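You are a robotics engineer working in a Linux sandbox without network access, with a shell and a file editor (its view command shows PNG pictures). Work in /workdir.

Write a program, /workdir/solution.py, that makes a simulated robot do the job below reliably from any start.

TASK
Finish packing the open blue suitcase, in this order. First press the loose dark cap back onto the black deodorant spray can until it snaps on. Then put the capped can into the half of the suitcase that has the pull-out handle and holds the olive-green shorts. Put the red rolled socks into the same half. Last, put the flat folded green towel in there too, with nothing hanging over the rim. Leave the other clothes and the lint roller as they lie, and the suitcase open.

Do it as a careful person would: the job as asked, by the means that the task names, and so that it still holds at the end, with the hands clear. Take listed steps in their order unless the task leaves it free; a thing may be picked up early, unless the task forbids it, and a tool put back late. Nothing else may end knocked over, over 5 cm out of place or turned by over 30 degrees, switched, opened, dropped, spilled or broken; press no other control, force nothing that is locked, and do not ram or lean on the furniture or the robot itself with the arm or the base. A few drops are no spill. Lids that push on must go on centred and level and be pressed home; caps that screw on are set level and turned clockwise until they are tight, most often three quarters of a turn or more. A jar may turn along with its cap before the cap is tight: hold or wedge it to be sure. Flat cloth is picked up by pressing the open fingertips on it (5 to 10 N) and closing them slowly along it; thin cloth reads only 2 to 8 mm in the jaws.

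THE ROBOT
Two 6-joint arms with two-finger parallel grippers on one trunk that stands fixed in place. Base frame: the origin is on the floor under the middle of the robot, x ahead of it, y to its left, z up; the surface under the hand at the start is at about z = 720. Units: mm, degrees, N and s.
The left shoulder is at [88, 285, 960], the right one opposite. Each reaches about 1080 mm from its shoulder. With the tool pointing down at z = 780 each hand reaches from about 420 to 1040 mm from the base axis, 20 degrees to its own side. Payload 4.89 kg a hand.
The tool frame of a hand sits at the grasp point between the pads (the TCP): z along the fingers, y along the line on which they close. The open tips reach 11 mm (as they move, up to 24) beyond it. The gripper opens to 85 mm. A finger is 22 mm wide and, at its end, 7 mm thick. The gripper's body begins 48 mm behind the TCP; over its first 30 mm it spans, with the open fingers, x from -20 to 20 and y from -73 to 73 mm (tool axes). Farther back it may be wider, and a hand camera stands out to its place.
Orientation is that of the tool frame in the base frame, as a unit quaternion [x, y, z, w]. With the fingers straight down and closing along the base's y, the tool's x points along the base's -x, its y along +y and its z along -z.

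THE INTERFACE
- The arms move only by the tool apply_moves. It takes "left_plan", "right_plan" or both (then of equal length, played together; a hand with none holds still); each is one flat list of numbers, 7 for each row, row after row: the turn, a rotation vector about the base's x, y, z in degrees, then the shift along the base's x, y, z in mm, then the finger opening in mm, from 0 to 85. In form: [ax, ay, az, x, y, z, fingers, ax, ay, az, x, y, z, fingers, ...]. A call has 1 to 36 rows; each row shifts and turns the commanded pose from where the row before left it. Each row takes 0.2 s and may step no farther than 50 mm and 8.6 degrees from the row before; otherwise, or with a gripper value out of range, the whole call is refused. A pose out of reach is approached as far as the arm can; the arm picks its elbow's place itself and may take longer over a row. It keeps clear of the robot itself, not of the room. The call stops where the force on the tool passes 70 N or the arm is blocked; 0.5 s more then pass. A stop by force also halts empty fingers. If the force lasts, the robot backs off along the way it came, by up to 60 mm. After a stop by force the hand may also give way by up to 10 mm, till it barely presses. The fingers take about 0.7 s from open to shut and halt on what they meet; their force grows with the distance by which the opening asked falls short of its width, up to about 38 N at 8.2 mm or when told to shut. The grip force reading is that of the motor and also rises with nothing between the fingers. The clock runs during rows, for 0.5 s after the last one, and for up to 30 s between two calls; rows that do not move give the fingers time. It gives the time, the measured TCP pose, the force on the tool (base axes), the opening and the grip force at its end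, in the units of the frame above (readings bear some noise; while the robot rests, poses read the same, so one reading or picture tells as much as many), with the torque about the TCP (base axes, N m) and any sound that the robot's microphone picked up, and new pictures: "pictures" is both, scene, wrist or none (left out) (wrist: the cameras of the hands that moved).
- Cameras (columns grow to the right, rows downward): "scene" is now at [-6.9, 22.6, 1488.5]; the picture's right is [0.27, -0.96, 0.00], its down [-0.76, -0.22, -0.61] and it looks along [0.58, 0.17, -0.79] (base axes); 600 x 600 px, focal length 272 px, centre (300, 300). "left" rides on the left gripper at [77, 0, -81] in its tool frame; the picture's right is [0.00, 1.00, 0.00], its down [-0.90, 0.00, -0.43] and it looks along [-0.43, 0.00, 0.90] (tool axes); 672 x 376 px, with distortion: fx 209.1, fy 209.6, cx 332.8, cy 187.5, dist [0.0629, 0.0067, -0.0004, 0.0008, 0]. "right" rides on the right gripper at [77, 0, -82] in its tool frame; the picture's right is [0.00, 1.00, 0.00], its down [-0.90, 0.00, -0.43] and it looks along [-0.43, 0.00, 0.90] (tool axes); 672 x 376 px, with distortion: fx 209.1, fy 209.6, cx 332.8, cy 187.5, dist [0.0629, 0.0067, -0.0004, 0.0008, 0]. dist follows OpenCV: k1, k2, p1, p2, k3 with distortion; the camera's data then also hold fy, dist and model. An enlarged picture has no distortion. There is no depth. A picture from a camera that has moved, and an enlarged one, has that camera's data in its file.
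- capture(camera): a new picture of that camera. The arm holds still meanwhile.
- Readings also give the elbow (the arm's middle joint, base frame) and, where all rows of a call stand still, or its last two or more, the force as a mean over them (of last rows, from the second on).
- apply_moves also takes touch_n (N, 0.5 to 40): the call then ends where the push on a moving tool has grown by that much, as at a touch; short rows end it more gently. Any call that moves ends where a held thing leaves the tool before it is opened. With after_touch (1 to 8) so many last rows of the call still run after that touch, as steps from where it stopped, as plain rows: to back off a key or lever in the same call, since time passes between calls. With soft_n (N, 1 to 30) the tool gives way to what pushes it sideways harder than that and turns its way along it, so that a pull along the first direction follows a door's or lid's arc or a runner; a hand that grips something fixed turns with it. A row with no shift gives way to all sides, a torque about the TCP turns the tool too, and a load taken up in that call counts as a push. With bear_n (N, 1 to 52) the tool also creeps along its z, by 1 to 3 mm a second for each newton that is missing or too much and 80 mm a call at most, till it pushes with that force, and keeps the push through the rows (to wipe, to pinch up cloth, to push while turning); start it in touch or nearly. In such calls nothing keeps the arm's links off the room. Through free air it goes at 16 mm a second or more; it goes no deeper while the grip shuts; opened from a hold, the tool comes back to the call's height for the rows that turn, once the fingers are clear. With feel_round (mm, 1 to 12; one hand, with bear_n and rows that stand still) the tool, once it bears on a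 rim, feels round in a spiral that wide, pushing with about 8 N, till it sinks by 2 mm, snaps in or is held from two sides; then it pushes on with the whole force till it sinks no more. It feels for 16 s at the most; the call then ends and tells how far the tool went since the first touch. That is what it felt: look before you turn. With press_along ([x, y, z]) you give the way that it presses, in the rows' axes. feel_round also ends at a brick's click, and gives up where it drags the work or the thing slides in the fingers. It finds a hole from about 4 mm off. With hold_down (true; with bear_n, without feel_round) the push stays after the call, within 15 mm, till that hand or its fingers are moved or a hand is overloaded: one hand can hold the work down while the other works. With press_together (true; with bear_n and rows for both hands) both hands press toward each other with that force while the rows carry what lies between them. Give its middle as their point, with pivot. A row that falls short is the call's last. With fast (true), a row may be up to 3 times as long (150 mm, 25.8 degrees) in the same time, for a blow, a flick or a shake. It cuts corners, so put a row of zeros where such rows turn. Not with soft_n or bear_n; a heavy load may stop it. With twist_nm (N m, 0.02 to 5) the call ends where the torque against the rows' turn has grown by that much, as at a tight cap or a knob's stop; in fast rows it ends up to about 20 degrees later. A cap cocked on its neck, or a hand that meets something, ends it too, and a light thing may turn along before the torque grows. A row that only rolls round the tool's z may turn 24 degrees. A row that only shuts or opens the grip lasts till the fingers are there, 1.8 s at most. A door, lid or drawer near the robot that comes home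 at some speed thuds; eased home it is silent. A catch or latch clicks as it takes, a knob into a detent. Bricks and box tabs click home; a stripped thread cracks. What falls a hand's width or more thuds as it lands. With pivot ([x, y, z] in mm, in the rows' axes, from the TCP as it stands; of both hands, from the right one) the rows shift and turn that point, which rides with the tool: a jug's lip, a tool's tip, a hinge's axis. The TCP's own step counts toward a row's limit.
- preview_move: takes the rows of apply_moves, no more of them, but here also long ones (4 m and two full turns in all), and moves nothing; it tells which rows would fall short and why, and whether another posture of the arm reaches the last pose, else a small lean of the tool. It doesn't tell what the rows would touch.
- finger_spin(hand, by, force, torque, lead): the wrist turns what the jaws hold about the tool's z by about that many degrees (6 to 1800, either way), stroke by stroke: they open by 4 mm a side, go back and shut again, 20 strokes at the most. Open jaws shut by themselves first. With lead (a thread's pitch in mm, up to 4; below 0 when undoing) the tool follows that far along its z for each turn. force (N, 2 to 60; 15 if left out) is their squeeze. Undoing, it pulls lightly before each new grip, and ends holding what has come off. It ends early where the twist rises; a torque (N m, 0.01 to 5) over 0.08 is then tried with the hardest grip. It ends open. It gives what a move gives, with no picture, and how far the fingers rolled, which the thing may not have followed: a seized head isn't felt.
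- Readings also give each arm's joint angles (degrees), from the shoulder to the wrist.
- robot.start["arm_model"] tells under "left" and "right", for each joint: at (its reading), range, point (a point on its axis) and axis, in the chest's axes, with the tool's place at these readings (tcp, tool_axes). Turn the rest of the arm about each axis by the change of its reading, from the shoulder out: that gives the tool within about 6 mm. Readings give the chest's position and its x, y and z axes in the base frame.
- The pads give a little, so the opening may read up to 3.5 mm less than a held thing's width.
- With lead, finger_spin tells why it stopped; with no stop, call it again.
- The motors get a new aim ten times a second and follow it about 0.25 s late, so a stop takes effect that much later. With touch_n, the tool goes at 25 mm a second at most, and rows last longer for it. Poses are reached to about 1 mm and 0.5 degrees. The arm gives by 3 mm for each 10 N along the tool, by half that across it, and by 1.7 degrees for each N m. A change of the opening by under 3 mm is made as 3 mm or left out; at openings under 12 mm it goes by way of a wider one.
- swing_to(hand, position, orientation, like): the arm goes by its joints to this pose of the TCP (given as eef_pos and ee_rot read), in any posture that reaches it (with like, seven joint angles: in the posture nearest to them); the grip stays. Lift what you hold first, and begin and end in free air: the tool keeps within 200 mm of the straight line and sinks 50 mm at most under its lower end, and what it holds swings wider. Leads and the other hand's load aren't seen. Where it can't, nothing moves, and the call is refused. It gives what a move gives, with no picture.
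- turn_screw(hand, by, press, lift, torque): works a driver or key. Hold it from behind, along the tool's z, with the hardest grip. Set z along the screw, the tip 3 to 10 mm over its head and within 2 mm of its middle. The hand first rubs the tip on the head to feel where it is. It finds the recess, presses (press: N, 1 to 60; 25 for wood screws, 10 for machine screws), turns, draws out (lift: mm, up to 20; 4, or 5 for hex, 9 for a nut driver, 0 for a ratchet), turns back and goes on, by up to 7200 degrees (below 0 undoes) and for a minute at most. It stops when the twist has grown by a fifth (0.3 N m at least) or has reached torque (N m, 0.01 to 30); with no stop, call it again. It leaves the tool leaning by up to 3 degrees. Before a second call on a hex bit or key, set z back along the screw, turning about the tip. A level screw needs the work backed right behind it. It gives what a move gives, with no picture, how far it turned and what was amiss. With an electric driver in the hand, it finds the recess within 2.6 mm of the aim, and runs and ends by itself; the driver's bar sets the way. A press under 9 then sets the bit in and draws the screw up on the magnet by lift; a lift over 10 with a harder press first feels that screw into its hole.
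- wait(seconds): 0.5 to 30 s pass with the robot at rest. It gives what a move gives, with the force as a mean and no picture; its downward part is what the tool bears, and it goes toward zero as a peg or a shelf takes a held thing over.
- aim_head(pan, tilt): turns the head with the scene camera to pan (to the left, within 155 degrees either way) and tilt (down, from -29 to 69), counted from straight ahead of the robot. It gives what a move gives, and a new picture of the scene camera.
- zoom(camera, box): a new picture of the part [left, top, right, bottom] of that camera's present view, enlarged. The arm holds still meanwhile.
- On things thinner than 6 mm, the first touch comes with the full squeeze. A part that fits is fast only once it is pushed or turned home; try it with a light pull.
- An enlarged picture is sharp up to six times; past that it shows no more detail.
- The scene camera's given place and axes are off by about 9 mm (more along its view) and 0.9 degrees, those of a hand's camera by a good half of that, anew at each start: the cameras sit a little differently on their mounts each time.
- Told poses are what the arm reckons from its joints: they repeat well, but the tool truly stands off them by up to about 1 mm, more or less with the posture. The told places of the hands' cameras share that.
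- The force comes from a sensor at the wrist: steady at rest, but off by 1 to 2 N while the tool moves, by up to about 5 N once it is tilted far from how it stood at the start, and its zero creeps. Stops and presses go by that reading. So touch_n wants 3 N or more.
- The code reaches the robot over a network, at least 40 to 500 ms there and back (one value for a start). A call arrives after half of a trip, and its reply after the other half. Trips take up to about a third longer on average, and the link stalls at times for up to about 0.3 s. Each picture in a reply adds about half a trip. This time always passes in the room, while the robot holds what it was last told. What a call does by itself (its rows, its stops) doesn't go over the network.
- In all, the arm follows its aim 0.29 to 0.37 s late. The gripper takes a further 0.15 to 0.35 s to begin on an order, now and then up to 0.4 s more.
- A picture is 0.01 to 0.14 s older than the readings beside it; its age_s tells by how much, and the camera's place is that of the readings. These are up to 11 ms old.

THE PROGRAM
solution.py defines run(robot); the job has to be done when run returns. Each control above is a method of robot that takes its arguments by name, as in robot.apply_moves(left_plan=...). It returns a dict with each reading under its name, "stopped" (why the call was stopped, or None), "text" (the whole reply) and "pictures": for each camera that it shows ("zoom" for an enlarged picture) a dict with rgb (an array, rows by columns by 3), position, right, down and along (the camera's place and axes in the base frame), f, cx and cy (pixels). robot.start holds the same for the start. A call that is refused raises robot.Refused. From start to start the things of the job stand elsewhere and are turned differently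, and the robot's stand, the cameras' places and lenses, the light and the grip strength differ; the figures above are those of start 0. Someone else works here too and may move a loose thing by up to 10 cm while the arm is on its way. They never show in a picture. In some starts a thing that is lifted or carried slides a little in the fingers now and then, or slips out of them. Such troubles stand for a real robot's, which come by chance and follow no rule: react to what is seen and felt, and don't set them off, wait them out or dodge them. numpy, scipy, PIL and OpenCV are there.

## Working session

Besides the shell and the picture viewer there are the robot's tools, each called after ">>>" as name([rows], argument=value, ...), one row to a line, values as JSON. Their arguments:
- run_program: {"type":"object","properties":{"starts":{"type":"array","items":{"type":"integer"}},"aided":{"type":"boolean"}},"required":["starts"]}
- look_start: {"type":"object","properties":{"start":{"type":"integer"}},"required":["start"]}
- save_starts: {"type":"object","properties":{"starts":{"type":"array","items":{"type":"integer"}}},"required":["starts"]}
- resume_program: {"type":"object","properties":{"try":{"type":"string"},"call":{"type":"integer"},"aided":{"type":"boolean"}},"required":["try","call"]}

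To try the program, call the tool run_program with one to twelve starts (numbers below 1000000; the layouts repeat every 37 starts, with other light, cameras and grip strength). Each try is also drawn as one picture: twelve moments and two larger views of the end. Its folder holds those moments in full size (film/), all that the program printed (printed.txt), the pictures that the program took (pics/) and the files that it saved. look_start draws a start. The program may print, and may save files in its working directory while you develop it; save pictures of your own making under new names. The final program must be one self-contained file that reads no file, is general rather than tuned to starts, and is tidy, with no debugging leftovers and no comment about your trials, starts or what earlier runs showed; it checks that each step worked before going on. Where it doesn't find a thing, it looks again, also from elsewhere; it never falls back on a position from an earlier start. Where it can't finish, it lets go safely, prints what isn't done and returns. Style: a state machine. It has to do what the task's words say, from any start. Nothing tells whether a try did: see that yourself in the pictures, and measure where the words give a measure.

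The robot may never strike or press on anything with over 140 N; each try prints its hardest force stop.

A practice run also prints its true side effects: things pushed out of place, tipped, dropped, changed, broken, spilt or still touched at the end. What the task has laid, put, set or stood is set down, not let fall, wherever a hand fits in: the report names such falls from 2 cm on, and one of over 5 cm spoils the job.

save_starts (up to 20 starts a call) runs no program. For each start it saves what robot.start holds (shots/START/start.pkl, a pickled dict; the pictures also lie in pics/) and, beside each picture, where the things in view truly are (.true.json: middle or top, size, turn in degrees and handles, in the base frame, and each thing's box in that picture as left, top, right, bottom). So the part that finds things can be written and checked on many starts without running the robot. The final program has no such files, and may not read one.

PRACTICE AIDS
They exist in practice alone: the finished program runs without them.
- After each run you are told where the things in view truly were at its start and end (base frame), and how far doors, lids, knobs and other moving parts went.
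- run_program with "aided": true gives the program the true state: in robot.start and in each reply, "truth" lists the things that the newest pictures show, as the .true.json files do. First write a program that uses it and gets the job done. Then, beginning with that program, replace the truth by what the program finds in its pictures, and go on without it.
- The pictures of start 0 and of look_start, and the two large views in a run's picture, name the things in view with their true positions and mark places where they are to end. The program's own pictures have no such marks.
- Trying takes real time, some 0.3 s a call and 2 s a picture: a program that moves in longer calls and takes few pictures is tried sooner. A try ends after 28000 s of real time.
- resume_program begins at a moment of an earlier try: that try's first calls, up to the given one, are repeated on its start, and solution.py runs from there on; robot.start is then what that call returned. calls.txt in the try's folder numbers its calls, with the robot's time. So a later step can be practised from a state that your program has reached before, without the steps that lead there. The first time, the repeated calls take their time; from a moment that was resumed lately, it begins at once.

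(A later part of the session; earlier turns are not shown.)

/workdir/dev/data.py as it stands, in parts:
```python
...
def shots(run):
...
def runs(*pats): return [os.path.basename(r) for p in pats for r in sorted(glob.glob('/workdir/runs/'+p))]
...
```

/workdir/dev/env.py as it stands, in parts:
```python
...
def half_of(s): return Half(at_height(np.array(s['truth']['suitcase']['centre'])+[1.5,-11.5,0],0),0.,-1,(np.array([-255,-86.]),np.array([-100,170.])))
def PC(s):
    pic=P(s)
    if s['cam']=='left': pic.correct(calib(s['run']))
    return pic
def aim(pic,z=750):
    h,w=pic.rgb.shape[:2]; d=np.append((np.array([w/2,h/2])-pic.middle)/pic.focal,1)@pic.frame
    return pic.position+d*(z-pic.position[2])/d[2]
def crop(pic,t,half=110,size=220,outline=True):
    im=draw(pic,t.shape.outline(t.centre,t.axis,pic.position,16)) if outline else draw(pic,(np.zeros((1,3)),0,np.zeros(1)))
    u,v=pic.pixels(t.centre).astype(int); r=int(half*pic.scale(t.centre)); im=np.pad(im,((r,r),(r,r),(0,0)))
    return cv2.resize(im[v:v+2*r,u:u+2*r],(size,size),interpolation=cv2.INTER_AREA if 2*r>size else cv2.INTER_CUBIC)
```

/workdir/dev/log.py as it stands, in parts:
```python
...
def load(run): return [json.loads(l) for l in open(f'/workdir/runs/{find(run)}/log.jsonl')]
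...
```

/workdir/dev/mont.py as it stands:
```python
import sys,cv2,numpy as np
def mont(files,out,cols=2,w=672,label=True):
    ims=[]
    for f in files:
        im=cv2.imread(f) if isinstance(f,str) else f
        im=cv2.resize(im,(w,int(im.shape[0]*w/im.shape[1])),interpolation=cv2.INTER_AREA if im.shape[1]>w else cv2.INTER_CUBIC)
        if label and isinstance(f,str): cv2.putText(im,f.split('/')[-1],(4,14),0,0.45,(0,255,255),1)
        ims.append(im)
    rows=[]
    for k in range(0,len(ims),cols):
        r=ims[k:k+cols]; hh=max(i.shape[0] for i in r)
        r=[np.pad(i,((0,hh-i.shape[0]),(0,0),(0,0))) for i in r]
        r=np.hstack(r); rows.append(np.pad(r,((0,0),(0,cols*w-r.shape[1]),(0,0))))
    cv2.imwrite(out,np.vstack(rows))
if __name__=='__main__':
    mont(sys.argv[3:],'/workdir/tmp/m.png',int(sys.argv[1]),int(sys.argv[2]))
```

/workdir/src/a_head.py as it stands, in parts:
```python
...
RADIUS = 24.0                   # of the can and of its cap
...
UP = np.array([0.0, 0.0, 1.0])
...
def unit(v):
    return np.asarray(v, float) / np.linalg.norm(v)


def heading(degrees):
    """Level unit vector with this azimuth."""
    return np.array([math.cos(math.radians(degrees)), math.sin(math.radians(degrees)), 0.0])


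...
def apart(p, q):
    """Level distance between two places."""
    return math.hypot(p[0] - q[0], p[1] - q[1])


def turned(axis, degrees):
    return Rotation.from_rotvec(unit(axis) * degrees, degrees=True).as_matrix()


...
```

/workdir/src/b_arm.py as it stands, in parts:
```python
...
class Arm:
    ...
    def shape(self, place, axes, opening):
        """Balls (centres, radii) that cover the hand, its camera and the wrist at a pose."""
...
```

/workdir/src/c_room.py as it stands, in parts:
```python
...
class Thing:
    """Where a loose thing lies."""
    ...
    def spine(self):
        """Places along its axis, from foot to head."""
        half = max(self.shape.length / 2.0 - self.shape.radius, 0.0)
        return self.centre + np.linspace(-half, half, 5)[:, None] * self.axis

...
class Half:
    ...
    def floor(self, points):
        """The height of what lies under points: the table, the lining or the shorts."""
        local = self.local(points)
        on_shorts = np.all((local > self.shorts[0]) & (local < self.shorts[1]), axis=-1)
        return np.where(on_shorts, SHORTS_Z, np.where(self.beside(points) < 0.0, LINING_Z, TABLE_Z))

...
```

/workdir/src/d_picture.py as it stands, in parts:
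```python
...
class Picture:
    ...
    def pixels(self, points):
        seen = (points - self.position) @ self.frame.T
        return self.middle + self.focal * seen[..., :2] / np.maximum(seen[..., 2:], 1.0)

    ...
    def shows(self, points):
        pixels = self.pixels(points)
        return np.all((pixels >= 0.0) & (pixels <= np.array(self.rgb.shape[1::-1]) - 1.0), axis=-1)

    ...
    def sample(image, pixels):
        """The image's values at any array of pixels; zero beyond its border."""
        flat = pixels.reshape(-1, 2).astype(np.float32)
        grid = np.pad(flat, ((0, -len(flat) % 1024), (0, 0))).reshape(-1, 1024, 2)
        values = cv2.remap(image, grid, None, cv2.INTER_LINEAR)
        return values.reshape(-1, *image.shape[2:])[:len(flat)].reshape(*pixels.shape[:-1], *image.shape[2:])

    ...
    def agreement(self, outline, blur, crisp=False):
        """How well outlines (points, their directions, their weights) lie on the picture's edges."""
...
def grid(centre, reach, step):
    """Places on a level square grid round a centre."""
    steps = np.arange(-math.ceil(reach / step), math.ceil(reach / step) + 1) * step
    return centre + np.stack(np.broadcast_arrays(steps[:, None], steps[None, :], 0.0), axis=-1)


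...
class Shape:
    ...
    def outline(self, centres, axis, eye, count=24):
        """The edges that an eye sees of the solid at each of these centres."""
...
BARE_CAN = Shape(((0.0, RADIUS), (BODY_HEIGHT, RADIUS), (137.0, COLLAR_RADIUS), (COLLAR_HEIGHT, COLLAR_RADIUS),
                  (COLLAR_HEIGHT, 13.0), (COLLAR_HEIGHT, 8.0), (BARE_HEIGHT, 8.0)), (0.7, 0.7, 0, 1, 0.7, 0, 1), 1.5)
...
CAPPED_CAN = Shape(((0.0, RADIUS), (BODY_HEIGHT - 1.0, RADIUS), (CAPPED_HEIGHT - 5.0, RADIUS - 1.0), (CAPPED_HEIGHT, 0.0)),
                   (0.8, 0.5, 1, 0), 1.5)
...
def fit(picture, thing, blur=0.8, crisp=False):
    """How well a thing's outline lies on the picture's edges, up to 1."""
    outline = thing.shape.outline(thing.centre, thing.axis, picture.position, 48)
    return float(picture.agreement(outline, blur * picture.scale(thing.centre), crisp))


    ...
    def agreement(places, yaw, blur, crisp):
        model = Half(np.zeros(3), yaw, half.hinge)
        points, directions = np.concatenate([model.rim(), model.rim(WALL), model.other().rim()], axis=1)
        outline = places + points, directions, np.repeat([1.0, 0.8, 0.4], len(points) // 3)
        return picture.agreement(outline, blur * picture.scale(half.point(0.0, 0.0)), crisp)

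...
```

View /workdir/tmp/m.png

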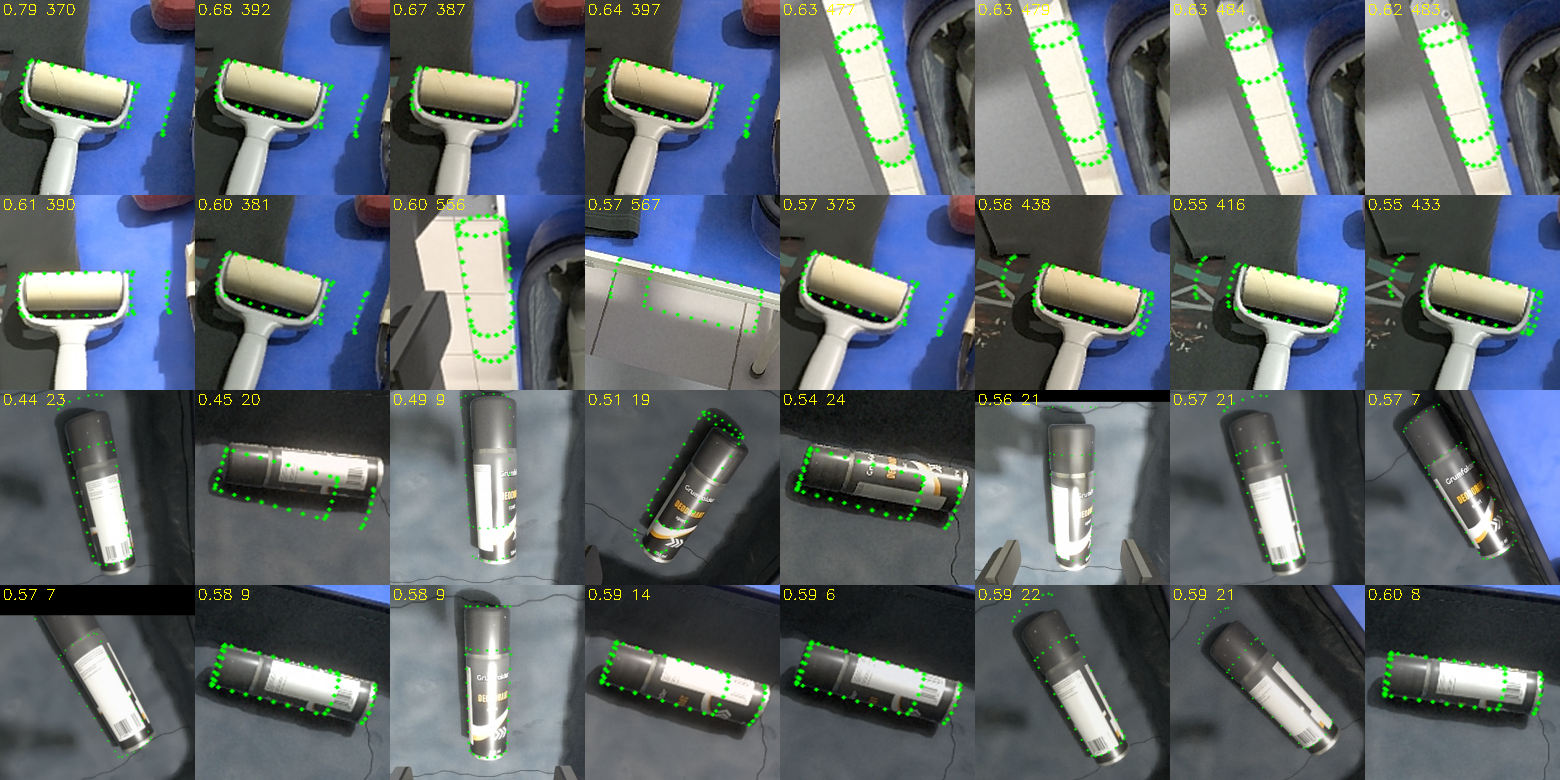

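View /workdir/start0/pics/000_scene.png

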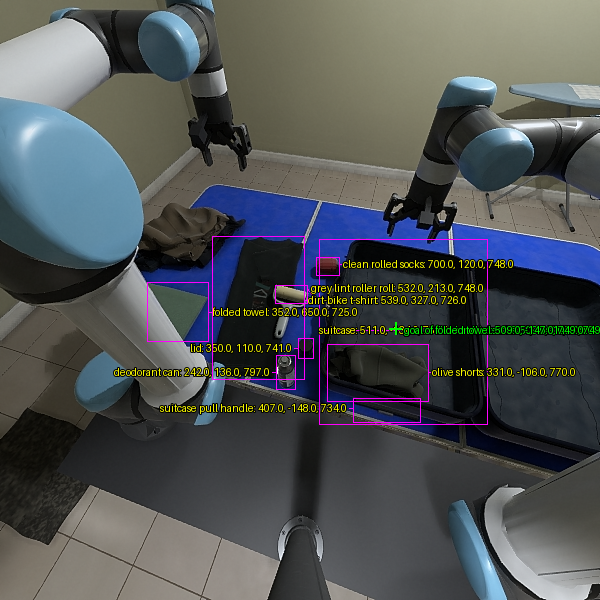

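```bash
cd /workdir && cat runs/016_start13/printed.txt; python3 dev/log.py 016_start13 48 100 can | cut -c1-190
```

```text
call 58 t 107.7 PACK_CAN: the can slipped out of the fingers
call 66 t 119.0 PACK_CAN: the can is no longer where it was seen
call 109 t 196.6 PACK_CAN: the can slipped out of the fingers
call 120 t 216.7 PACK_CAN: the can slipped out of the fingers
call 131 t 236.2 PACK_CAN: the can slipped out of the fingers
call 142 t 256.2 PACK_CAN: the can slipped out of the fingers
end inspect t 408.8 calls 216 cpu 34
48 79.5 size_up  [241.8,86.2,968.2] Fz 0.1 w 85.1  can[228,134,797]t0
49 zoom left can[228,134,797]t0
     > best 0.70 0.43 ; spot can left capped [227.3, 132.1, 803.5] up err [-0.7, -1.9, 6.5]
50 85.2 pack_can  [269.9,166.5,943.9] Fz 1.4 w 85.1  can[228,134,797]t0
51 zoom left can[228,134,797]t0
     > best 0.72 0.29 ; check can 1.4 capped [225.9, 131.8, 803.5] up err [-2.1, -2.2, 6.5]
52 89.5 pack_can touch=4.0 [268.6,166.6,865.7] Fz 1.2 w 85.1  can[228,134,797]t0
53 zoom left can[228,134,797]t0
     > best 0.72 0.46 ; check can 0.7 capped [225.9, 131.1, 803.5] up err [-2.1, -2.9, 6.5]
54 94.1 pack_can touch=4.0 [226.2,130.3,802.4] Fz 1.3 w 85.1  can[228,134,797]t0
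55 95.9 pack_can  [225.7,130.8,802.5] Fz 1.5 w 47.3  can[229,134,797]t0
56 98.3 pack_can  [225.5,130.7,985.8] Fz -1.1 w 47.3  can[229,134,980]t0
57 103.1 pack_can  [225.9,130.4,985.6] Fz -2.5 w 47.3  can[226,125,990]t90
58 107.7 pack_can  [681.7,-160.2,955.8] Fz -0.8 w 32.5 stopped in row 19 (left h heard: thud, thud can[657,-139,770]t90
     > ! Slipped the can slipped out of the fingers
59 109.1 pack_can  [681.7,-160.2,955.7] Fz -0.9 w 47.6  can[663,-138,770]t90
60 110.1 pack_can  [681.7,-160.2,955.8] Fz -0.9 w 47.6  can[663,-138,770]t90
61 113.3 size_up  [215.3,84.5,967.7] Fz 0.0 w 85.1  can[663,-138,770]t90
62 zoom left can[663,-138,770]t90
     > best 0.35 0.27 ; best 0.56 0.49 ; spot can left capped [187.7, -8.0, 744.0] 90 err [-475.3, 130.0, -26.0]
63 115.9 size_up  [164.2,-49.3,967.2] Fz -0.2 w 85.1  can[663,-138,770]t90
64 zoom left can[663,-138,770]t90
     > best 0.30 0.27 ; best 0.54 0.50 ; spot can left capped [176.2, -30.6, 744.0] 90 err [-486.8, 107.4, -26.0]
65 119.0 pack_can  [158.1,-30.6,931.2] Fz 0.6 w 62.4  can[663,-138,770]t90
66 zoom left can[663,-138,770]t90
     > best 0.26 ; ! Failed the can is no longer where it was seen
67 120.7 pack_can  [158.1,-30.7,931.1] Fz 0.7 w 77.3  can[663,-138,770]t90
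68 121.7 pack_can  [158.0,-30.8,954.6] Fz -0.4 w 77.3  can[663,-138,770]t90
69 123.1 size_up  [177.6,-78.5,967.8] Fz 0.2 w 85.1  can[663,-138,770]t90
70 zoom left can[663,-138,770]t90
     > best 0.34 0.33 ; best 0.52 0.51 ; spot can left capped [223.8, -67.8, 744.0] -89 err [-439.2, 70.2, -26.0]
71 125.5 size_up  [225.5,-115.2,968.5] Fz -0.2 w 85.1  can[663,-138,770]t90
72 zoom left can[663,-138,770]t90
     > best 0.33 0.27 ; best 0.47 0.46 ; spot can left None
73 130.8 size_up  [430.6,640.9,1098.8] Fz 0.0 w 85.1  can[663,-138,770]t90
74 zoom scene can[663,-138,770]t90
     > best 0.43 0.41 ; best 0.73 0.59 ; spot can scene capped [534.7, 176.7, 744.0] -91 err [-128.3, 314.7, -26.0]
75 139.0 size_up  [560.0,134.4,968.5] Fz -0.1 w 85.1  can[663,-138,770]t90
76 zoom left can[663,-138,770]t90
     > best 0.35 0.34 ; best 0.53 0.48 ; spot can left capped [591.1, 195.8, 744.0] -173 err [-71.9, 333.8, -26.0]
77 141.0 size_up  [616.7,156.4,967.9] Fz 0.0 w 85.1  can[663,-138,770]t90
78 zoom left can[663,-138,770]t90
     > best 0.30 0.26 ; best 0.56 0.52 ; spot can left capped [527.2, 236.5, 744.0] 95 err [-135.8, 374.5, -26.0]
79 143.0 size_up  [551.9,195.8,967.0] Fz -0.1 w 85.1  can[663,-138,770]t90
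80 zoom left can[663,-138,770]t90
     > best 0.35 0.33 ; best 0.54 0.48 ; spot can left capped [591.8, 195.5, 744.0] -170 err [-71.2, 333.5, -26.0]
81 146.7 size_up  [430.2,640.0,1100.2] Fz -0.2 w 85.1  can[663,-138,770]t90
82 148.7 size_up aim_head pan=-41.5006181517319 tilt=44.73722680049362 [430.2,639.9,1100.4] Fz -0.5 w 85.1  can[663,-138,770]t90
83 zoom scene can[663,-138,770]t90
     > best 0.55 0.49 ; spot can scene capped [361.6, -539.3, 829.5] up err [-301.4, -401.3, 59.5]
84 151.4 size_up R  [408.2,-527.2,969.3] Fz -0.1 w 85.1  can[663,-138,770]t90
85 zoom right can[663,-138,770]t90
     > best 0.15 0.14 ; best 0.16 0.16 ; spot can right None
86 153.8 size_up R  [430.1,-640.4,1100.2] Fz -0.3 w 85.1  can[663,-138,770]t90
87 156.0 size_up aim_head pan=48.57819835958205 tilt=41.91953831963526 [430.2,639.9,1100.4] Fz -0.4 w 85.1  can[663,-138,770]t90
88 zoom scene can[663,-138,770]t90
     > best 0.59 0.40 ; spot can scene capped [394.3, 520.7, 803.5] up err [-268.7, 658.7, 33.5]
89 159.0 size_up  [440.5,510.0,968.4] Fz 0.4 w 85.1  can[663,-138,770]t90
90 zoom left can[663,-138,770]t90
     > best 0.19 0.17 ; best 0.46 0.44 ; spot can left None
91 162.8 size_up  [331.3,52.4,1008.1] Fz 0.0 w 85.1  can[663,-138,770]t90
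92 zoom left can[663,-138,770]t90
     > best 0.30 0.28 ; best 0.51 0.45 ; spot can left capped [416.0, 1.9, 770.0] -178 err [-247.0, 139.9, 0.0]
93 166.0 size_up  [417.7,-45.6,967.1] Fz 0.5 w 85.1  can[663,-138,770]t90
94 zoom left can[663,-138,770]t90
     > best 0.33 0.28 ; best 0.28 0.27 ; spot can left None
95 168.4 size_up  [333.2,-187.8,1008.0] Fz -0.1 w 85.1  can[663,-138,770]t90
96 zoom left can[663,-138,770]t90
     > best 0.36 0.33 ; best 0.48 0.47 ; spot can left None
97 173.7 size_up  [323.4,288.4,1007.8] Fz 0.2 w 85.1  can[663,-138,770]t90
98 zoom left can[663,-138,770]t90
     > best 0.26 0.25 ; best 0.49 0.40 ; spot can left None
99 177.5 size_up  [588.2,52.6,1007.7] Fz 0.0 w 85.1  can[663,-138,770]t90
100 zoom left can[663,-138,770]t90
```

```bash
cd /workdir && python3 dev/log.py 016_start104 48 72 can | cut -c1-190; sed -n 50,60p runs/016_start104/calls.txt | cut -c1-200
```

```text
48 zoom left can[326,187,797]t0
     > best 0.91 0.36 ; spot can left capped [325.6, 187.2, 803.5] up err [-0.4, 0.2, 6.5]
49 92.4 pack_can  [353.7,233.5,944.8] Fz 0.9 w 85.1  can[326,187,797]t0
50 zoom left can[326,187,797]t0
     > best 0.77 0.41 ; check can 1.6 capped [324.4, 186.1, 803.5] up err [-1.6, -0.9, 6.5]
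51 97.0 pack_can touch=4.0 [352.2,235.0,864.5] Fz 1.3 w 85.1  can[326,187,797]t0
52 zoom left can[326,187,797]t0
     > best 0.81 0.42 ; check can 1.2 capped [323.7, 185.1, 803.5] up err [-2.3, -1.9, 6.5]
53 101.8 pack_can touch=4.0 [322.9,185.7,803.2] Fz 1.3 w 85.1  can[326,187,797]t0
54 103.7 pack_can  [323.0,185.9,803.3] Fz 2.3 w 47.6  can[324,188,797]t0
55 106.2 pack_can  [322.4,186.0,985.8] Fz -0.3 w 47.6  can[323,188,979]t0
56 111.5 pack_can  [323.0,185.7,986.0] Fz 0.2 w 47.6  can[323,179,988]t90
57 115.6 pack_can  [716.3,-97.6,956.0] Fz 0.8 w 33.1 stopped in row 17 (left h heard: thud can[741,-57,770]t90
     > ! Slipped the can slipped out of the fingers
58 117.1 pack_can  [716.3,-97.7,956.0] Fz 0.8 w 48.1  can[792,-54,770]t90
59 118.2 pack_can  [716.3,-97.7,956.1] Fz 0.8 w 48.1  can[792,-54,770]t90
60 121.3 size_up  [321.2,138.4,967.4] Fz 1.3 w 85.1  can[792,-54,770]t90
61 zoom left can[792,-54,770]t90
     > best 0.33 0.31 ; best 0.49 0.47 ; spot can left None
62 126.5 size_up  [430.1,639.9,1099.7] Fz 0.4 w 85.1  can[792,-54,770]t90
63 zoom scene can[792,-54,770]t90
     > best 0.36 0.32 ; best 0.76 0.72 ; spot can scene capped [791.6, -43.3, 770.0] -89 err [-0.4, 10.7, 0.0]
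64 136.1 size_up  [768.6,-84.1,968.3] Fz 0.5 w 85.1  can[792,-54,770]t90
65 zoom left can[792,-54,770]t90
     > best 0.28 0.25 ; best 0.56 0.53 ; spot can left capped [792.1, -46.9, 770.0] 92 err [0.1, 7.1, 0.0]
66 139.5 pack_can  [756.5,-48.7,946.1] Fz 0.9 w 62.1  can[792,-54,770]t90
67 zoom left can[792,-54,770]t90
     > best 0.64 ; check can 0.5 capped [792.4, -46.5, 770.0] 92 err [0.4, 7.5, 0.0]
68 144.0 pack_can touch=4.0 [756.8,-48.4,866.5] Fz 1.7 w 62.1  can[792,-54,770]t90
69 zoom left can[792,-54,770]t90
     > best 0.72 ; check can 0.3 capped [792.1, -46.5, 770.0] 92 err [0.1, 7.5, 0.0]
70 148.5 pack_can touch=4.0 [780.6,-47.3,799.9] Fz 1.2 w 62.1 stopped in row 17 (left h can[793,-54,770]t90
     > ! Failed the hand met something beside the can
71 150.0 pack_can  [779.6,-46.3,799.9] Fz 1.0 w 77.3  can[793,-54,770]t90
72 152.3 pack_can  [779.7,-46.6,955.1] Fz 0.9 w 77.3  can[793,-54,770]t90
50 92.6 s zoom
51 97.0 s apply_moves
52 97.2 s zoom
53 101.8 s apply_moves
54 103.7 s apply_moves
55 106.2 s apply_moves
56 111.5 s apply_moves
57 115.6 s apply_moves
58 117.1 s apply_moves
59 118.2 s apply_moves
60 121.3 s apply_moves
```

```bash
cd /workdir && python3 dev/log.py 016_start13 100 160 can | grep -v zoom | grep -v '^     > best' | cut -c1-170
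```

```text
101 180.9 size_up  [665.1,-182.4,967.6] Fz 0.1 w 85.1  can[663,-138,770]t90
103 183.2 pack_can  [663.7,-133.6,948.6] Fz 0.4 w 75.3  can[663,-138,770]t90
105 187.6 pack_can touch=4.0 [662.1,-134.1,868.7] Fz 0.6 w 75.3  can[663,-138,770]t90
107 192.7 pack_can touch=4.0 [662.1,-134.2,772.6] Fz 0.5 w 75.3  can[663,-138,770]t90
108 194.5 pack_can  [662.0,-134.1,772.6] Fz 2.1 w 47.3  can[662,-139,770]t90
109 196.6 pack_can  [661.8,-133.9,922.2] Fz -0.4 w 33.3 stopped in row 7 (left ha can[645,-128,770]t90
     > ! Slipped the can slipped out of the fingers
110 198.0 pack_can  [661.9,-134.0,922.4] Fz -0.5 w 48.4  can[644,-128,770]t90
111 199.2 pack_can  [662.1,-134.3,954.9] Fz -0.3 w 48.4  can[644,-128,770]t90
112 200.4 size_up  [663.3,-180.8,967.5] Fz -0.1 w 85.1  can[644,-128,770]t90
114 203.1 pack_can  [644.2,-124.2,948.0] Fz 0.2 w 75.3  can[644,-128,770]t90
116 207.5 pack_can touch=4.0 [644.2,-124.5,868.2] Fz 0.6 w 75.3  can[644,-128,770]t90
118 212.6 pack_can touch=4.0 [644.2,-117.8,771.8] Fz 0.5 w 75.3  can[644,-128,770]t90
119 214.9 pack_can  [644.0,-117.9,772.0] Fz 0.7 w 47.6  can[644,-128,770]t90
120 216.7 pack_can  [644.2,-118.2,904.5] Fz -0.3 w 33.3 stopped in row 6 (left ha can[638,-118,770]t90
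     > ! Slipped the can slipped out of the fingers
121 217.9 pack_can  [644.2,-118.2,904.9] Fz -0.6 w 48.4  can[638,-118,770]t90
122 219.3 pack_can  [643.7,-118.0,954.6] Fz -0.6 w 48.4  can[638,-118,770]t90
123 220.7 size_up  [645.2,-166.1,967.4] Fz 0.1 w 85.1  can[638,-118,770]t90
125 223.3 pack_can  [638.7,-113.3,948.8] Fz 0.4 w 75.3  can[638,-118,770]t90
127 227.8 pack_can touch=4.0 [638.6,-113.6,866.6] Fz 0.8 w 75.3  can[638,-118,770]t90
129 232.6 pack_can touch=4.0 [638.8,-114.2,771.9] Fz 0.4 w 75.3  can[638,-118,770]t90
130 234.3 pack_can  [638.7,-114.1,771.9] Fz 1.5 w 47.6  can[639,-118,770]t90
131 236.2 pack_can  [638.5,-114.1,926.5] Fz -0.5 w 33.3 stopped in row 7 (left ha heard: thud can[633,-118,770]t90
     > ! Slipped the can slipped out of the fingers
132 237.7 pack_can  [638.4,-114.2,926.8] Fz -0.3 w 48.4  can[633,-118,770]t90
133 238.9 pack_can  [638.2,-114.1,954.6] Fz -0.3 w 48.4  can[633,-118,770]t90
134 240.8 size_up  [639.3,-160.3,968.3] Fz -0.1 w 85.1  can[633,-118,770]t90
136 243.5 pack_can  [633.5,-114.9,947.9] Fz 0.6 w 75.3  can[633,-118,770]t90
138 247.7 pack_can touch=4.0 [633.6,-115.3,867.3] Fz 0.2 w 75.3  can[633,-118,770]t90
140 252.8 pack_can touch=4.0 [631.3,-112.8,771.5] Fz 0.8 w 75.3  can[633,-118,770]t90
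141 254.4 pack_can  [631.3,-112.8,771.7] Fz 1.7 w 47.3  can[631,-118,770]t90
142 256.2 pack_can  [631.5,-113.1,903.2] Fz 0.0 w 32.8 stopped in row 6 (left ha can[638,-116,770]t90
     > ! Slipped the can slipped out of the fingers
143 257.8 pack_can  [631.4,-113.1,903.9] Fz -0.1 w 47.6  can[638,-116,770]t90
144 259.2 pack_can  [631.5,-113.0,954.4] Fz -0.6 w 47.6  can[638,-116,770]t90
145 261.2 size_up  [633.9,-161.4,967.5] Fz 0.0 w 85.1  can[638,-116,770]t90
147 263.8 pack_can  [637.5,-112.4,948.2] Fz 0.7 w 75.3  can[638,-116,770]t90
149 268.2 pack_can touch=4.0 [637.2,-112.6,868.7] Fz 0.6 w 75.3  can[638,-116,770]t90
151 273.3 pack_can touch=4.0 [637.5,-110.6,772.5] Fz 0.6 w 75.3  can[638,-116,770]t90
152 274.9 pack_can  [637.3,-110.5,772.6] Fz 0.5 w 47.6  can[637,-116,770]t90
153 277.5 pack_can  [637.2,-109.9,985.3] Fz -1.6 w 47.6  can[637,-116,983]t90
154 278.5 pack_can  [637.2,-110.0,985.6] Fz -1.9 w 47.6  can[637,-116,983]t90
155 280.8 pack_can  [687.9,-164.0,842.4] Fz -0.9 w 47.6  can[688,-170,840]t90
156 284.8 pack_can touch=4.5 [688.1,-164.1,772.3] Fz 2.0 w 47.6 stopped in row 17 (left h can[688,-170,770]t90
157 286.2 pack_can  [688.1,-164.0,772.3] Fz 0.7 w 68.3  can[697,-170,770]t90
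158 288.6 pack_can  [687.6,-163.6,955.2] Fz -0.2 w 68.3  can[697,-170,770]t90
159 290.6 pack_can  [655.3,-199.1,967.5] Fz 0.2 w 85.1  can[697,-170,770]t90
```

```bash
cd /workdir && cat > tmp/t19.py <<'EOF'
exec(open('/workdir/dev/env.py').read())
S=shots('016_start104')
s=[s for s in S if s['n']==67][0]
for k in ('can','cap','socks','towel'): print(k,json.dumps(s['truth'].get(k))[:420])
print(list(s['truth']))
ims=[]
for r,n in (('016_start104',67),('016_start104',69),('016_start13',106),('016_start13',102),('016_start13',74),('016_start104',63)):
    s=[s for s in shots(r) if s['n']==n][0]; ims.append(s['file'])
mont(ims,'/workdir/tmp/m.png',3,500)
EOF
python3 tmp/t19.py
```

```text
can {"name": "deodorant can", "centre": [792.0, -54.0, 770.0], "size": [48.0, 48.0, 154.0], "yaw": 2.0, "tilt": 90, "foot_top_z": [738.0, 802.0]}
cap {"name": "lid", "centre": [790.0, 13.0, 770.0], "size": [48.0, 48.0, 43.0], "yaw": 2.0, "tilt": 90, "foot_top_z": [737.0, 803.0]}
socks {"name": "clean rolled socks", "centre": [750.0, 170.0, 748.0], "corners": [[785.0, 144.0, 745.0], [767.0, 210.0, 745.0], [715.0, 196.0, 751.0], [733.0, 130.0, 751.0]], "top_z": 775.0}
towel {"name": "folded towel", "centre": [402.0, 700.0, 725.0], "corners": [[503.0, 553.0, 723.0], [507.0, 851.0, 723.0], [296.0, 848.0, 723.0], [294.0, 548.0, 723.0]], "top_z": 731.0, "own_corners": [[507.0, 851.0, 723.0], [499.0, 849.0, 729.0], [500.0, 551.0, 728.0], [503.0, 553.0, 723.0]], "lies_open": 0.53}
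['can', 'suitcase', 'socks', 'towel', 'lint roller', 'grey lint roller roll', 'dirt-bike t-shirt', 'baggage label', 'cap', 'third lock dial', 'second lock dial', 'first lock dial', 'olive shorts', 'suitcase pull handle', 'suitcase lid', 'pull handle release button', 'back left wheel', 'back right castor', 'back right wheel']
```

View /workdir/tmp/m.png

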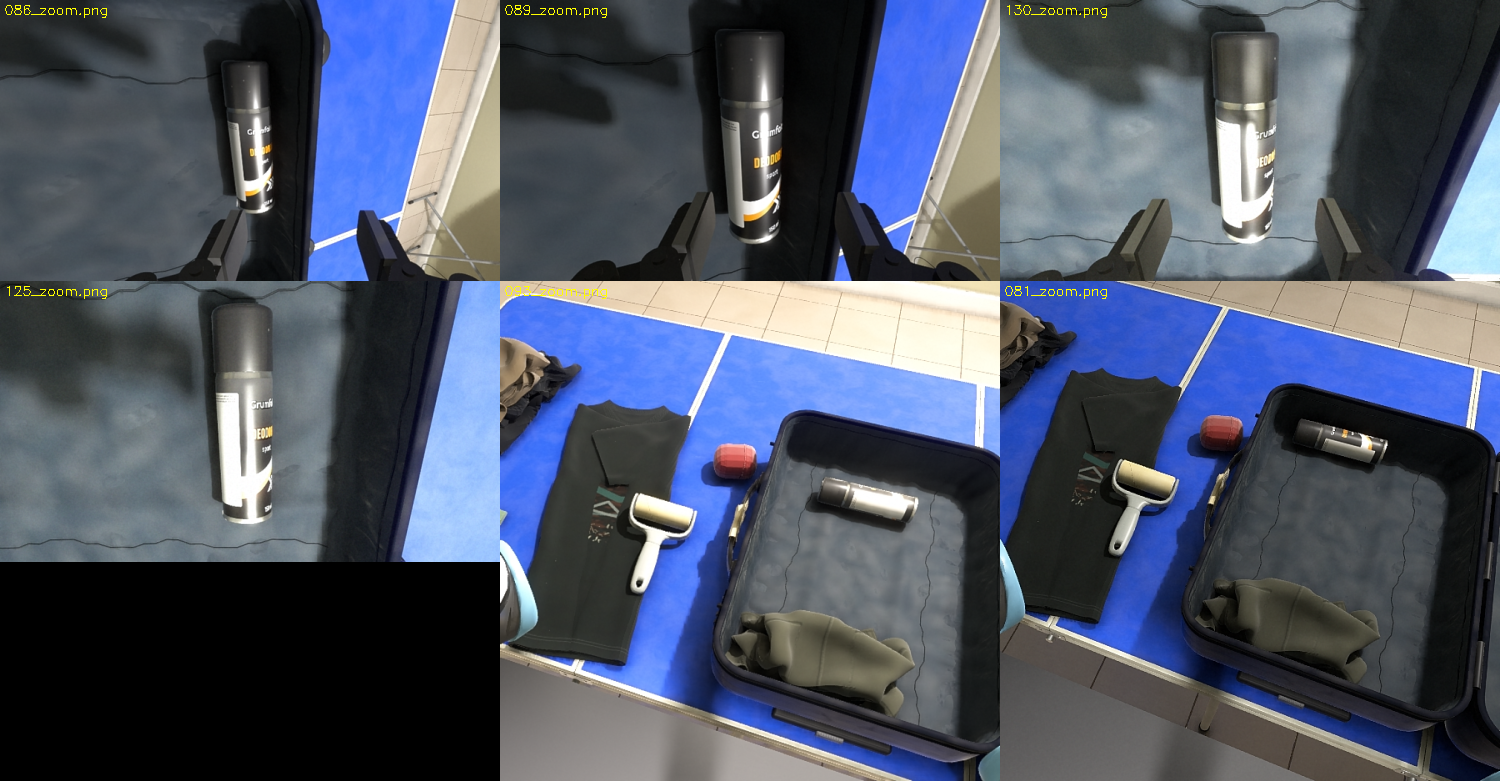

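```bash
cd /workdir && cat >> dev/env.py <<'EOF'
def true_can(s):
    """(thing, capped) from the truth"""
    c=np.array(s['truth']['can']['centre']); k=np.array(s['truth']['cap']['centre']); d=np.linalg.norm(k-c)
    if 60<d<76 and abs(s['truth']['can']['tilt']-s['truth']['cap']['tilt'])<8:
        a=unit(k-c); return Thing(c+6.5*a,a,CAPPED_CAN)
    return Thing(c,UP if s['truth']['can']['tilt']<20 else heading(s['truth']['can']['yaw']+90),BARE_CAN)
def skin(pic,t,hs,angs):
    to=pic.position-t.centre; to=unit(to-(to@t.axis)*t.axis); side=np.cross(t.axis,to); a=np.radians(angs)
    return t.centre+(np.asarray(hs)[:,None,None]-t.shape.length/2)*t.axis+RADIUS*(np.cos(a)[None,:,None]*to+np.sin(a)[None,:,None]*side)
EOF
cat > tmp/t20.py <<'EOF'
exec(open('/workdir/dev/env.py').read())
import pickle
pos=[];neg=[]
for r in runs('016_*','015_*'):
    S=[s for s in shots(r) if s['zoom']]
    last=None
    for s in S:
        if 'cap' not in s['truth']: continue
        pic=PC(s); t=true_can(s); a=aim(pic)
        reach=330 if s['cam']=='scene' else 150
        if not t.upright and t.shape is CAPPED_CAN and apart(a,t.centre)<reach and pic.shows(t.spine()).all() and s['state'] in('size_up','pack_can','pack_socks','take_towel'):
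            key=(s['cam'],tuple(pic.position.round(-1)))
            if key!=last: pos.append(s)
            last=key
        elif s['state'] in('size_up','pack_socks','take_towel','survey') and apart(a,t.centre)>reach+60: neg.append(s)
print(len(pos),len(neg)); pickle.dump((pos,neg),open('/workdir/tmp/sets.pkl','wb'))
ims=[]
for s in pos[::max(1,len(pos)//48)][:48]:
    pic=PC(s);t=true_can(s)
    v=pic.sample(pic.rgb,pic.pixels(skin(pic,t,np.arange(175,-8,-1.),np.linspace(-75,75,46))))
    ims.append(np.pad((255*(v[:,:,::-1]/255)**0.7).astype(np.uint8),((2,2),(2,2),(0,0))))
mont(ims,'/workdir/tmp/m.png',24,62)
EOF
python3 tmp/t20.py
```

```text
74 124
```

View /workdir/tmp/m.png

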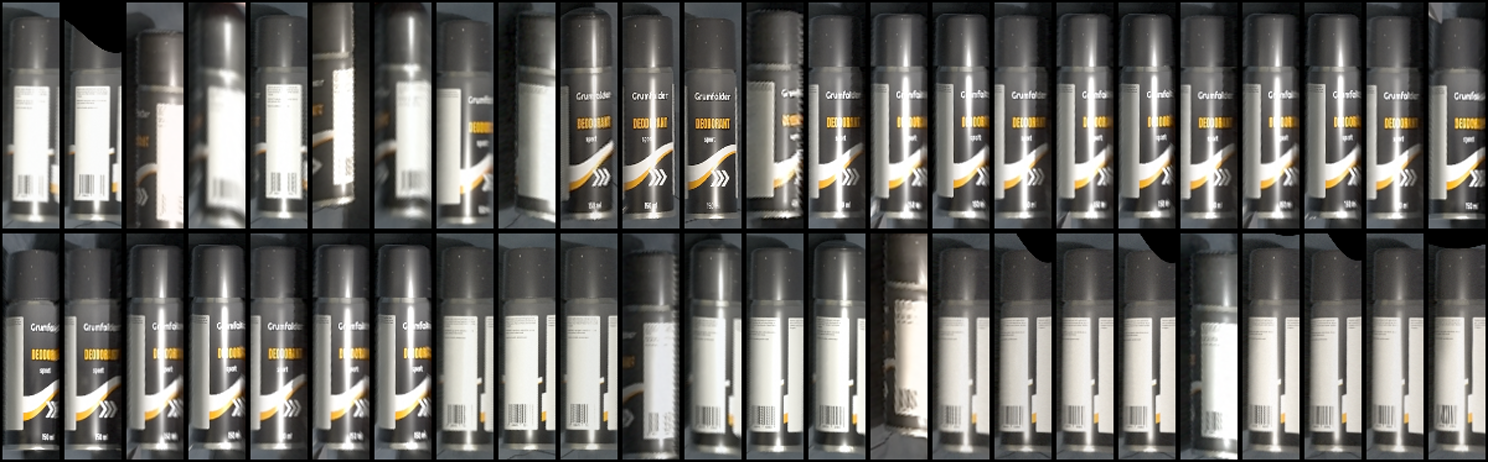

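```bash
cd /workdir && cat > tmp/t21.py <<'EOF'
exec(open('/workdir/dev/env.py').read())
import pickle
pos,neg=pickle.load(open('/workdir/tmp/sets.pkl','rb'))
def tint(pic,pts):
    v=pic.sample(cv2.GaussianBlur(pic.rgb,(0,0),1.2),pic.pixels(pts)).reshape(-1,3); v=v[v.sum(1)>=np.percentile(v.sum(1),60)]; l=np.log(v+4); return np.median(l[:,0]-l[:,1]),np.median(l[:,2]-l[:,1]),np.median(v[:,1])
A=np.array([tint(PC(s),skin(PC(s),true_can(s),np.arange(10,100,3.),np.linspace(-60,60,13))) for s in pos])
print('label',np.percentile(A,[0,5,50,95,100],axis=0).round(2).T.tolist())
B=[]
for s in neg+pos:
    pic=PC(s); c=np.array(s['truth']['grey lint roller roll']['centre'])
    if pic.shows(c) and pic.position[2]>950:
        t=Thing(c,heading(90),CAPPED_CAN); B.append(tint(pic,skin(pic,t,np.arange(60,108,3.),np.linspace(-50,50,13))))
B=np.array(B); print('roll',len(B),np.percentile(B,[0,5,25,50,75,95,100],axis=0).round(2).T.tolist())
EOF
python3 tmp/t21.py
```

```text
label [[-0.01, -0.01, 0.0, 0.03, 0.04], [-0.08, -0.06, -0.03, -0.0, 0.01], [124.54, 154.91, 226.71, 254.01, 254.3]]
roll 51 [[-0.02, -0.01, 0.0, 0.05, 0.06, 0.09, 0.13], [-0.32, -0.31, -0.27, -0.24, -0.03, 0.0, 0.04], [23.0, 96.2, 201.22, 221.7, 239.33, 254.64, 254.82]]
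```

```bash
cd /workdir && cat > tmp/t22.py <<'EOF'
exec(open('/workdir/dev/env.py').read())
import pickle
pos,neg=pickle.load(open('/workdir/tmp/sets.pkl','rb'))
LAB=np.array([(h,w) for h in (15,35,55,75,95) for w in (-16,0,16)],float)
CAPZ=np.array([(h,w) for h in (115,135,155) for w in (-15,15)],float)
OUT=np.array([(h,w) for h in (15,35,55,75,95) for w in (-31,31)]+[(-9,w) for w in(-12,12)],float)
def marks(pic,centres,axis,length,M):
    c=np.asarray(centres,float)[...,None,:]; to=pic.position-c; to=to-(to@axis)[...,None]*axis; to/=np.linalg.norm(to,axis=-1,keepdims=True)
    return c+(M[:,:1]-length/2)*axis+M[:,1:]*np.cross(axis,to)+np.sqrt(np.maximum(RADIUS**2-M[:,1:]**2,0))*to
def white(pic,blur):
    k=('w',round(blur,1))
    if k not in pic._edges: pic._edges[k]=cv2.GaussianBlur(pic.rgb.min(axis=2),(0,0),max(blur,.8))
    return pic._edges[k]
def printed(pic,centres,axis,length,scale):
    w=white(pic,2.5*scale); a,b,c=(pic.sample(w,pic.pixels(marks(pic,centres,axis,length,M))).mean(-1) for M in(LAB,CAPZ,OUT))
    return (a-b)/(a+b+10),(a-c)/(a+c+10)
def score(pic,shape,centres,axis,blur,scale,count,K):
    e=pic.agreement(shape.outline(centres,axis,pic.position,count),blur*scale)
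    p,q=printed(pic,centres,axis,shape.length,scale)
    return e+K[0]*p+K[1]*q
def polish2(pic,t,reach,K):
    centre,axis,scale=t.centre,t.axis,pic.scale(t.centre)
    for step in (reach/3,reach/9):
        axes=[turned(UP,turn*step)@axis for turn in(-3,-1.5,0,1.5,3)]
        places=grid(centre,3*step,step).reshape(-1,3)
        sc=np.array([score(pic,t.shape,places,w,max(.6*step,.8),scale,32,K) for w in axes]); w,p=np.unravel_index(sc.argmax(),sc.shape); centre,axis=places[p],axes[w]
    return sc.max(),Thing(centre,axis,t.shape)
def matches2(pic,half,shape,centre,reach,K,count=6):
    step=5.; axes=[heading(a) for a in range(0,360,12)]; places=grid(centre,reach,step); places[...,2]=half.floor(places)+RADIUS
    inside=pic.shows(places)&(np.linalg.norm((places-centre)[...,:2],axis=-1)<=reach+step)&(places[...,0]>half.centre[0]-305)
    if not inside.any(): return []
    scores=np.full((len(axes),*inside.shape),-2.); sc=pic.scale(centre)
    for layer,axis in zip(scores,axes): layer[inside]=np.concatenate([score(pic,shape,p,axis,2.5,sc,12,K) for p in np.array_split(places[inside],1+inside.sum()//4000)])
    tops=np.argwhere((scores==ndimage.maximum_filter(scores,size=(3,5,5)))&inside); tops=tops[np.argsort(-scores[tuple(tops.T)])[:count]]
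    return sorted([polish2(pic,Thing(places[r,c],axes[w],shape),9.,K) for w,r,c in tops],key=lambda p:-p[0])
if __name__=='__main__':
  for K in eval(sys.argv[1]):
    R=[]
    for s in pos:
        if s['cam']=='scene': continue
        pic=PC(s);t=true_can(s); f,m=matches2(pic,half_of(s),CAPPED_CAN,t.centre+[7,-9,0],50,K)[0]; d=m.centre-t.centre
        R.append((f,abs(d@np.cross(UP,t.axis)),abs(d@t.axis),math.degrees(math.acos(np.clip(m.axis@t.axis,-1,1))),fit(pic,m),*printed(pic,m.centre,m.axis,167,pic.scale(m.centre))))
    R=np.array(R); print(K,len(R)); 
    for n,c in zip('score lat along ang fit p q'.split(),R.T): print('  ',n,np.percentile(c,[0,10,50,90,97,100]).round(2))
EOF
time python3 tmp/t22.py "[(0,0),(0.3,0.3),(0.4,0.6),(0.8,0.8)]"
```

```text
(0, 0) 63
   score [0.59 0.63 0.67 0.77 0.84 0.87]
   lat [ 0.    0.    1.    2.    3.14 14.02]
   along [ 0.    0.    1.03  5.8  45.17 59.02]
   ang [  0.     0.     0.66 179.79 180.   180.  ]
   fit [0.51 0.61 0.68 0.76 0.83 0.86]
   p [-0.23 -0.11  0.34  0.58  0.61  0.63]
   q [0.12 0.2  0.46 0.63 0.66 0.67]
(0.3, 0.3) 63
   score [0.74 0.78 0.93 1.03 1.1  1.15]
   lat [0.   0.03 1.   2.   2.43 4.01]
   along [0.000e+00 3.000e-02 1.030e+00 2.481e+01 4.503e+01 4.504e+01]
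   ang [  0.     0.     0.21 179.03 179.82 180.  ]
   fit [0.45 0.56 0.67 0.74 0.8  0.86]
   p [-0.21  0.29  0.42  0.59  0.63  0.75]
   q [0.12 0.23 0.49 0.62 0.65 0.68]
(0.4, 0.6) 63
   score [0.79 0.89 1.11 1.27 1.33 1.37]
   lat [0.   0.03 1.   2.06 2.43 4.01]
   along [ 0.    0.21  2.   40.61 45.04 46.04]
   ang [  0.     0.     0.21 143.23 179.34 179.79]
   fit [0.44 0.57 0.65 0.72 0.77 0.86]
   p [0.15 0.3  0.41 0.59 0.68 0.75]
   q [0.12 0.24 0.49 0.61 0.64 0.67]
(0.8, 0.8) 63
   score [1.   1.07 1.41 1.6  1.66 1.67]
   lat [0.   0.09 1.   2.33 3.16 4.22]
   along [3.000e-02 9.800e-01 1.201e+01 4.363e+01 4.504e+01 4.600e+01]
   ang [  0.     0.     0.64 141.3  179.79 180.  ]
   fit [0.43 0.48 0.6  0.69 0.75 0.76]
   p [0.29 0.31 0.53 0.64 0.72 0.75]
   q [0.14 0.24 0.49 0.62 0.65 0.67]
real	1m24.585s
user	1m22.449s
sys	0m2.316s
```

```bash
cd /workdir && sed -i 's/return e+K\[0\]\*p+K\[1\]\*q/return e+K[0]*np.minimum(p-K[2],0)+K[1]*np.minimum(q-K[3],0)/; s/pic.rgb.min(axis=2)/pic.rgb[...,0]/' tmp/t22.py && (python3 tmp/t22.py "[(1,0,.25,0),(1,1,.25,.2)]" > tmp/o1 & python3 tmp/t22.py "[(1,0,.15,0),(1,0.5,.3,.3)]" >tmp/o2; wait; cat tmp/o1 tmp/o2)
```

```text
(1, 0, 0.25, 0) 63
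   score [0.54 0.58 0.67 0.74 0.77 0.87]
   lat [ 0.    0.01  0.98  1.99  4.75 10.  ]
   along [0.000e+00 3.000e-02 1.030e+00 3.820e+01 4.659e+01 5.902e+01]
   ang [  0.     0.     0.21   1.5  179.16 179.34]
   fit [0.52 0.57 0.68 0.74 0.77 0.86]
   p [0.25 0.31 0.41 0.58 0.6  0.63]
   q [0.12 0.25 0.48 0.63 0.68 0.69]
(1, 1, 0.25, 0.2) 63
   score [0.49 0.59 0.68 0.74 0.77 0.87]
   lat [0.   0.01 1.   1.99 2.3  4.01]
   along [0.000e+00 3.000e-02 1.030e+00 3.279e+01 4.503e+01 5.902e+01]
   ang [  0.     0.     0.21   1.46 179.16 179.34]
   fit [0.47 0.58 0.68 0.74 0.77 0.86]
   p [0.25 0.31 0.41 0.59 0.61 0.63]
   q [0.16 0.25 0.5  0.63 0.68 0.69]
(1, 0, 0.15, 0) 63
   score [0.54 0.58 0.67 0.74 0.77 0.87]
   lat [ 0.    0.01  0.98  1.99  4.75 10.  ]
   along [0.000e+00 3.000e-02 1.030e+00 3.820e+01 4.659e+01 5.902e+01]
   ang [  0.     0.     0.21   1.5  179.16 179.34]
   fit [0.52 0.57 0.68 0.75 0.77 0.86]
   p [0.25 0.31 0.41 0.58 0.6  0.63]
   q [0.12 0.25 0.48 0.63 0.68 0.69]
(1, 0.5, 0.3, 0.3) 63
   score [0.46 0.56 0.67 0.74 0.77 0.87]
   lat [0.   0.01 0.99 1.99 2.3  4.01]
   along [0.000e+00 3.000e-02 1.030e+00 2.718e+01 4.503e+01 5.902e+01]
   ang [  0.     0.     0.21   1.37 179.16 179.34]
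   fit [0.45 0.56 0.68 0.75 0.77 0.86]
   p [0.25 0.31 0.41 0.59 0.61 0.63]
   q [0.15 0.25 0.5  0.63 0.68 0.69]
```

```bash
cd /workdir && cat > tmp/t23.py <<'EOF'
__name__='x'
exec(open('/workdir/tmp/t22.py').read())
K=(1,1,.25,.2); ims=[]
for s in pos:
    if s['cam']=='scene': continue
    pic=PC(s);t=true_can(s); f,m=matches2(pic,half_of(s),CAPPED_CAN,t.centre+[7,-9,0],50,K)[0]
    if apart(m.centre,t.centre)>7 or m.axis@t.axis<.9:
        g,tt=polish2(pic,t,3.,K)
        im=crop(pic,m,130,300); cv2.putText(im,f'{f:.2f} true {g:.2f} {s["run"][4:]} {s["n"]}',(2,14),0,.5,(0,255,255)); ims.append(im)
mont(ims,'/workdir/tmp/m.png',5,300)
EOF
python3 tmp/t23.py
```

```text
(no output)
```

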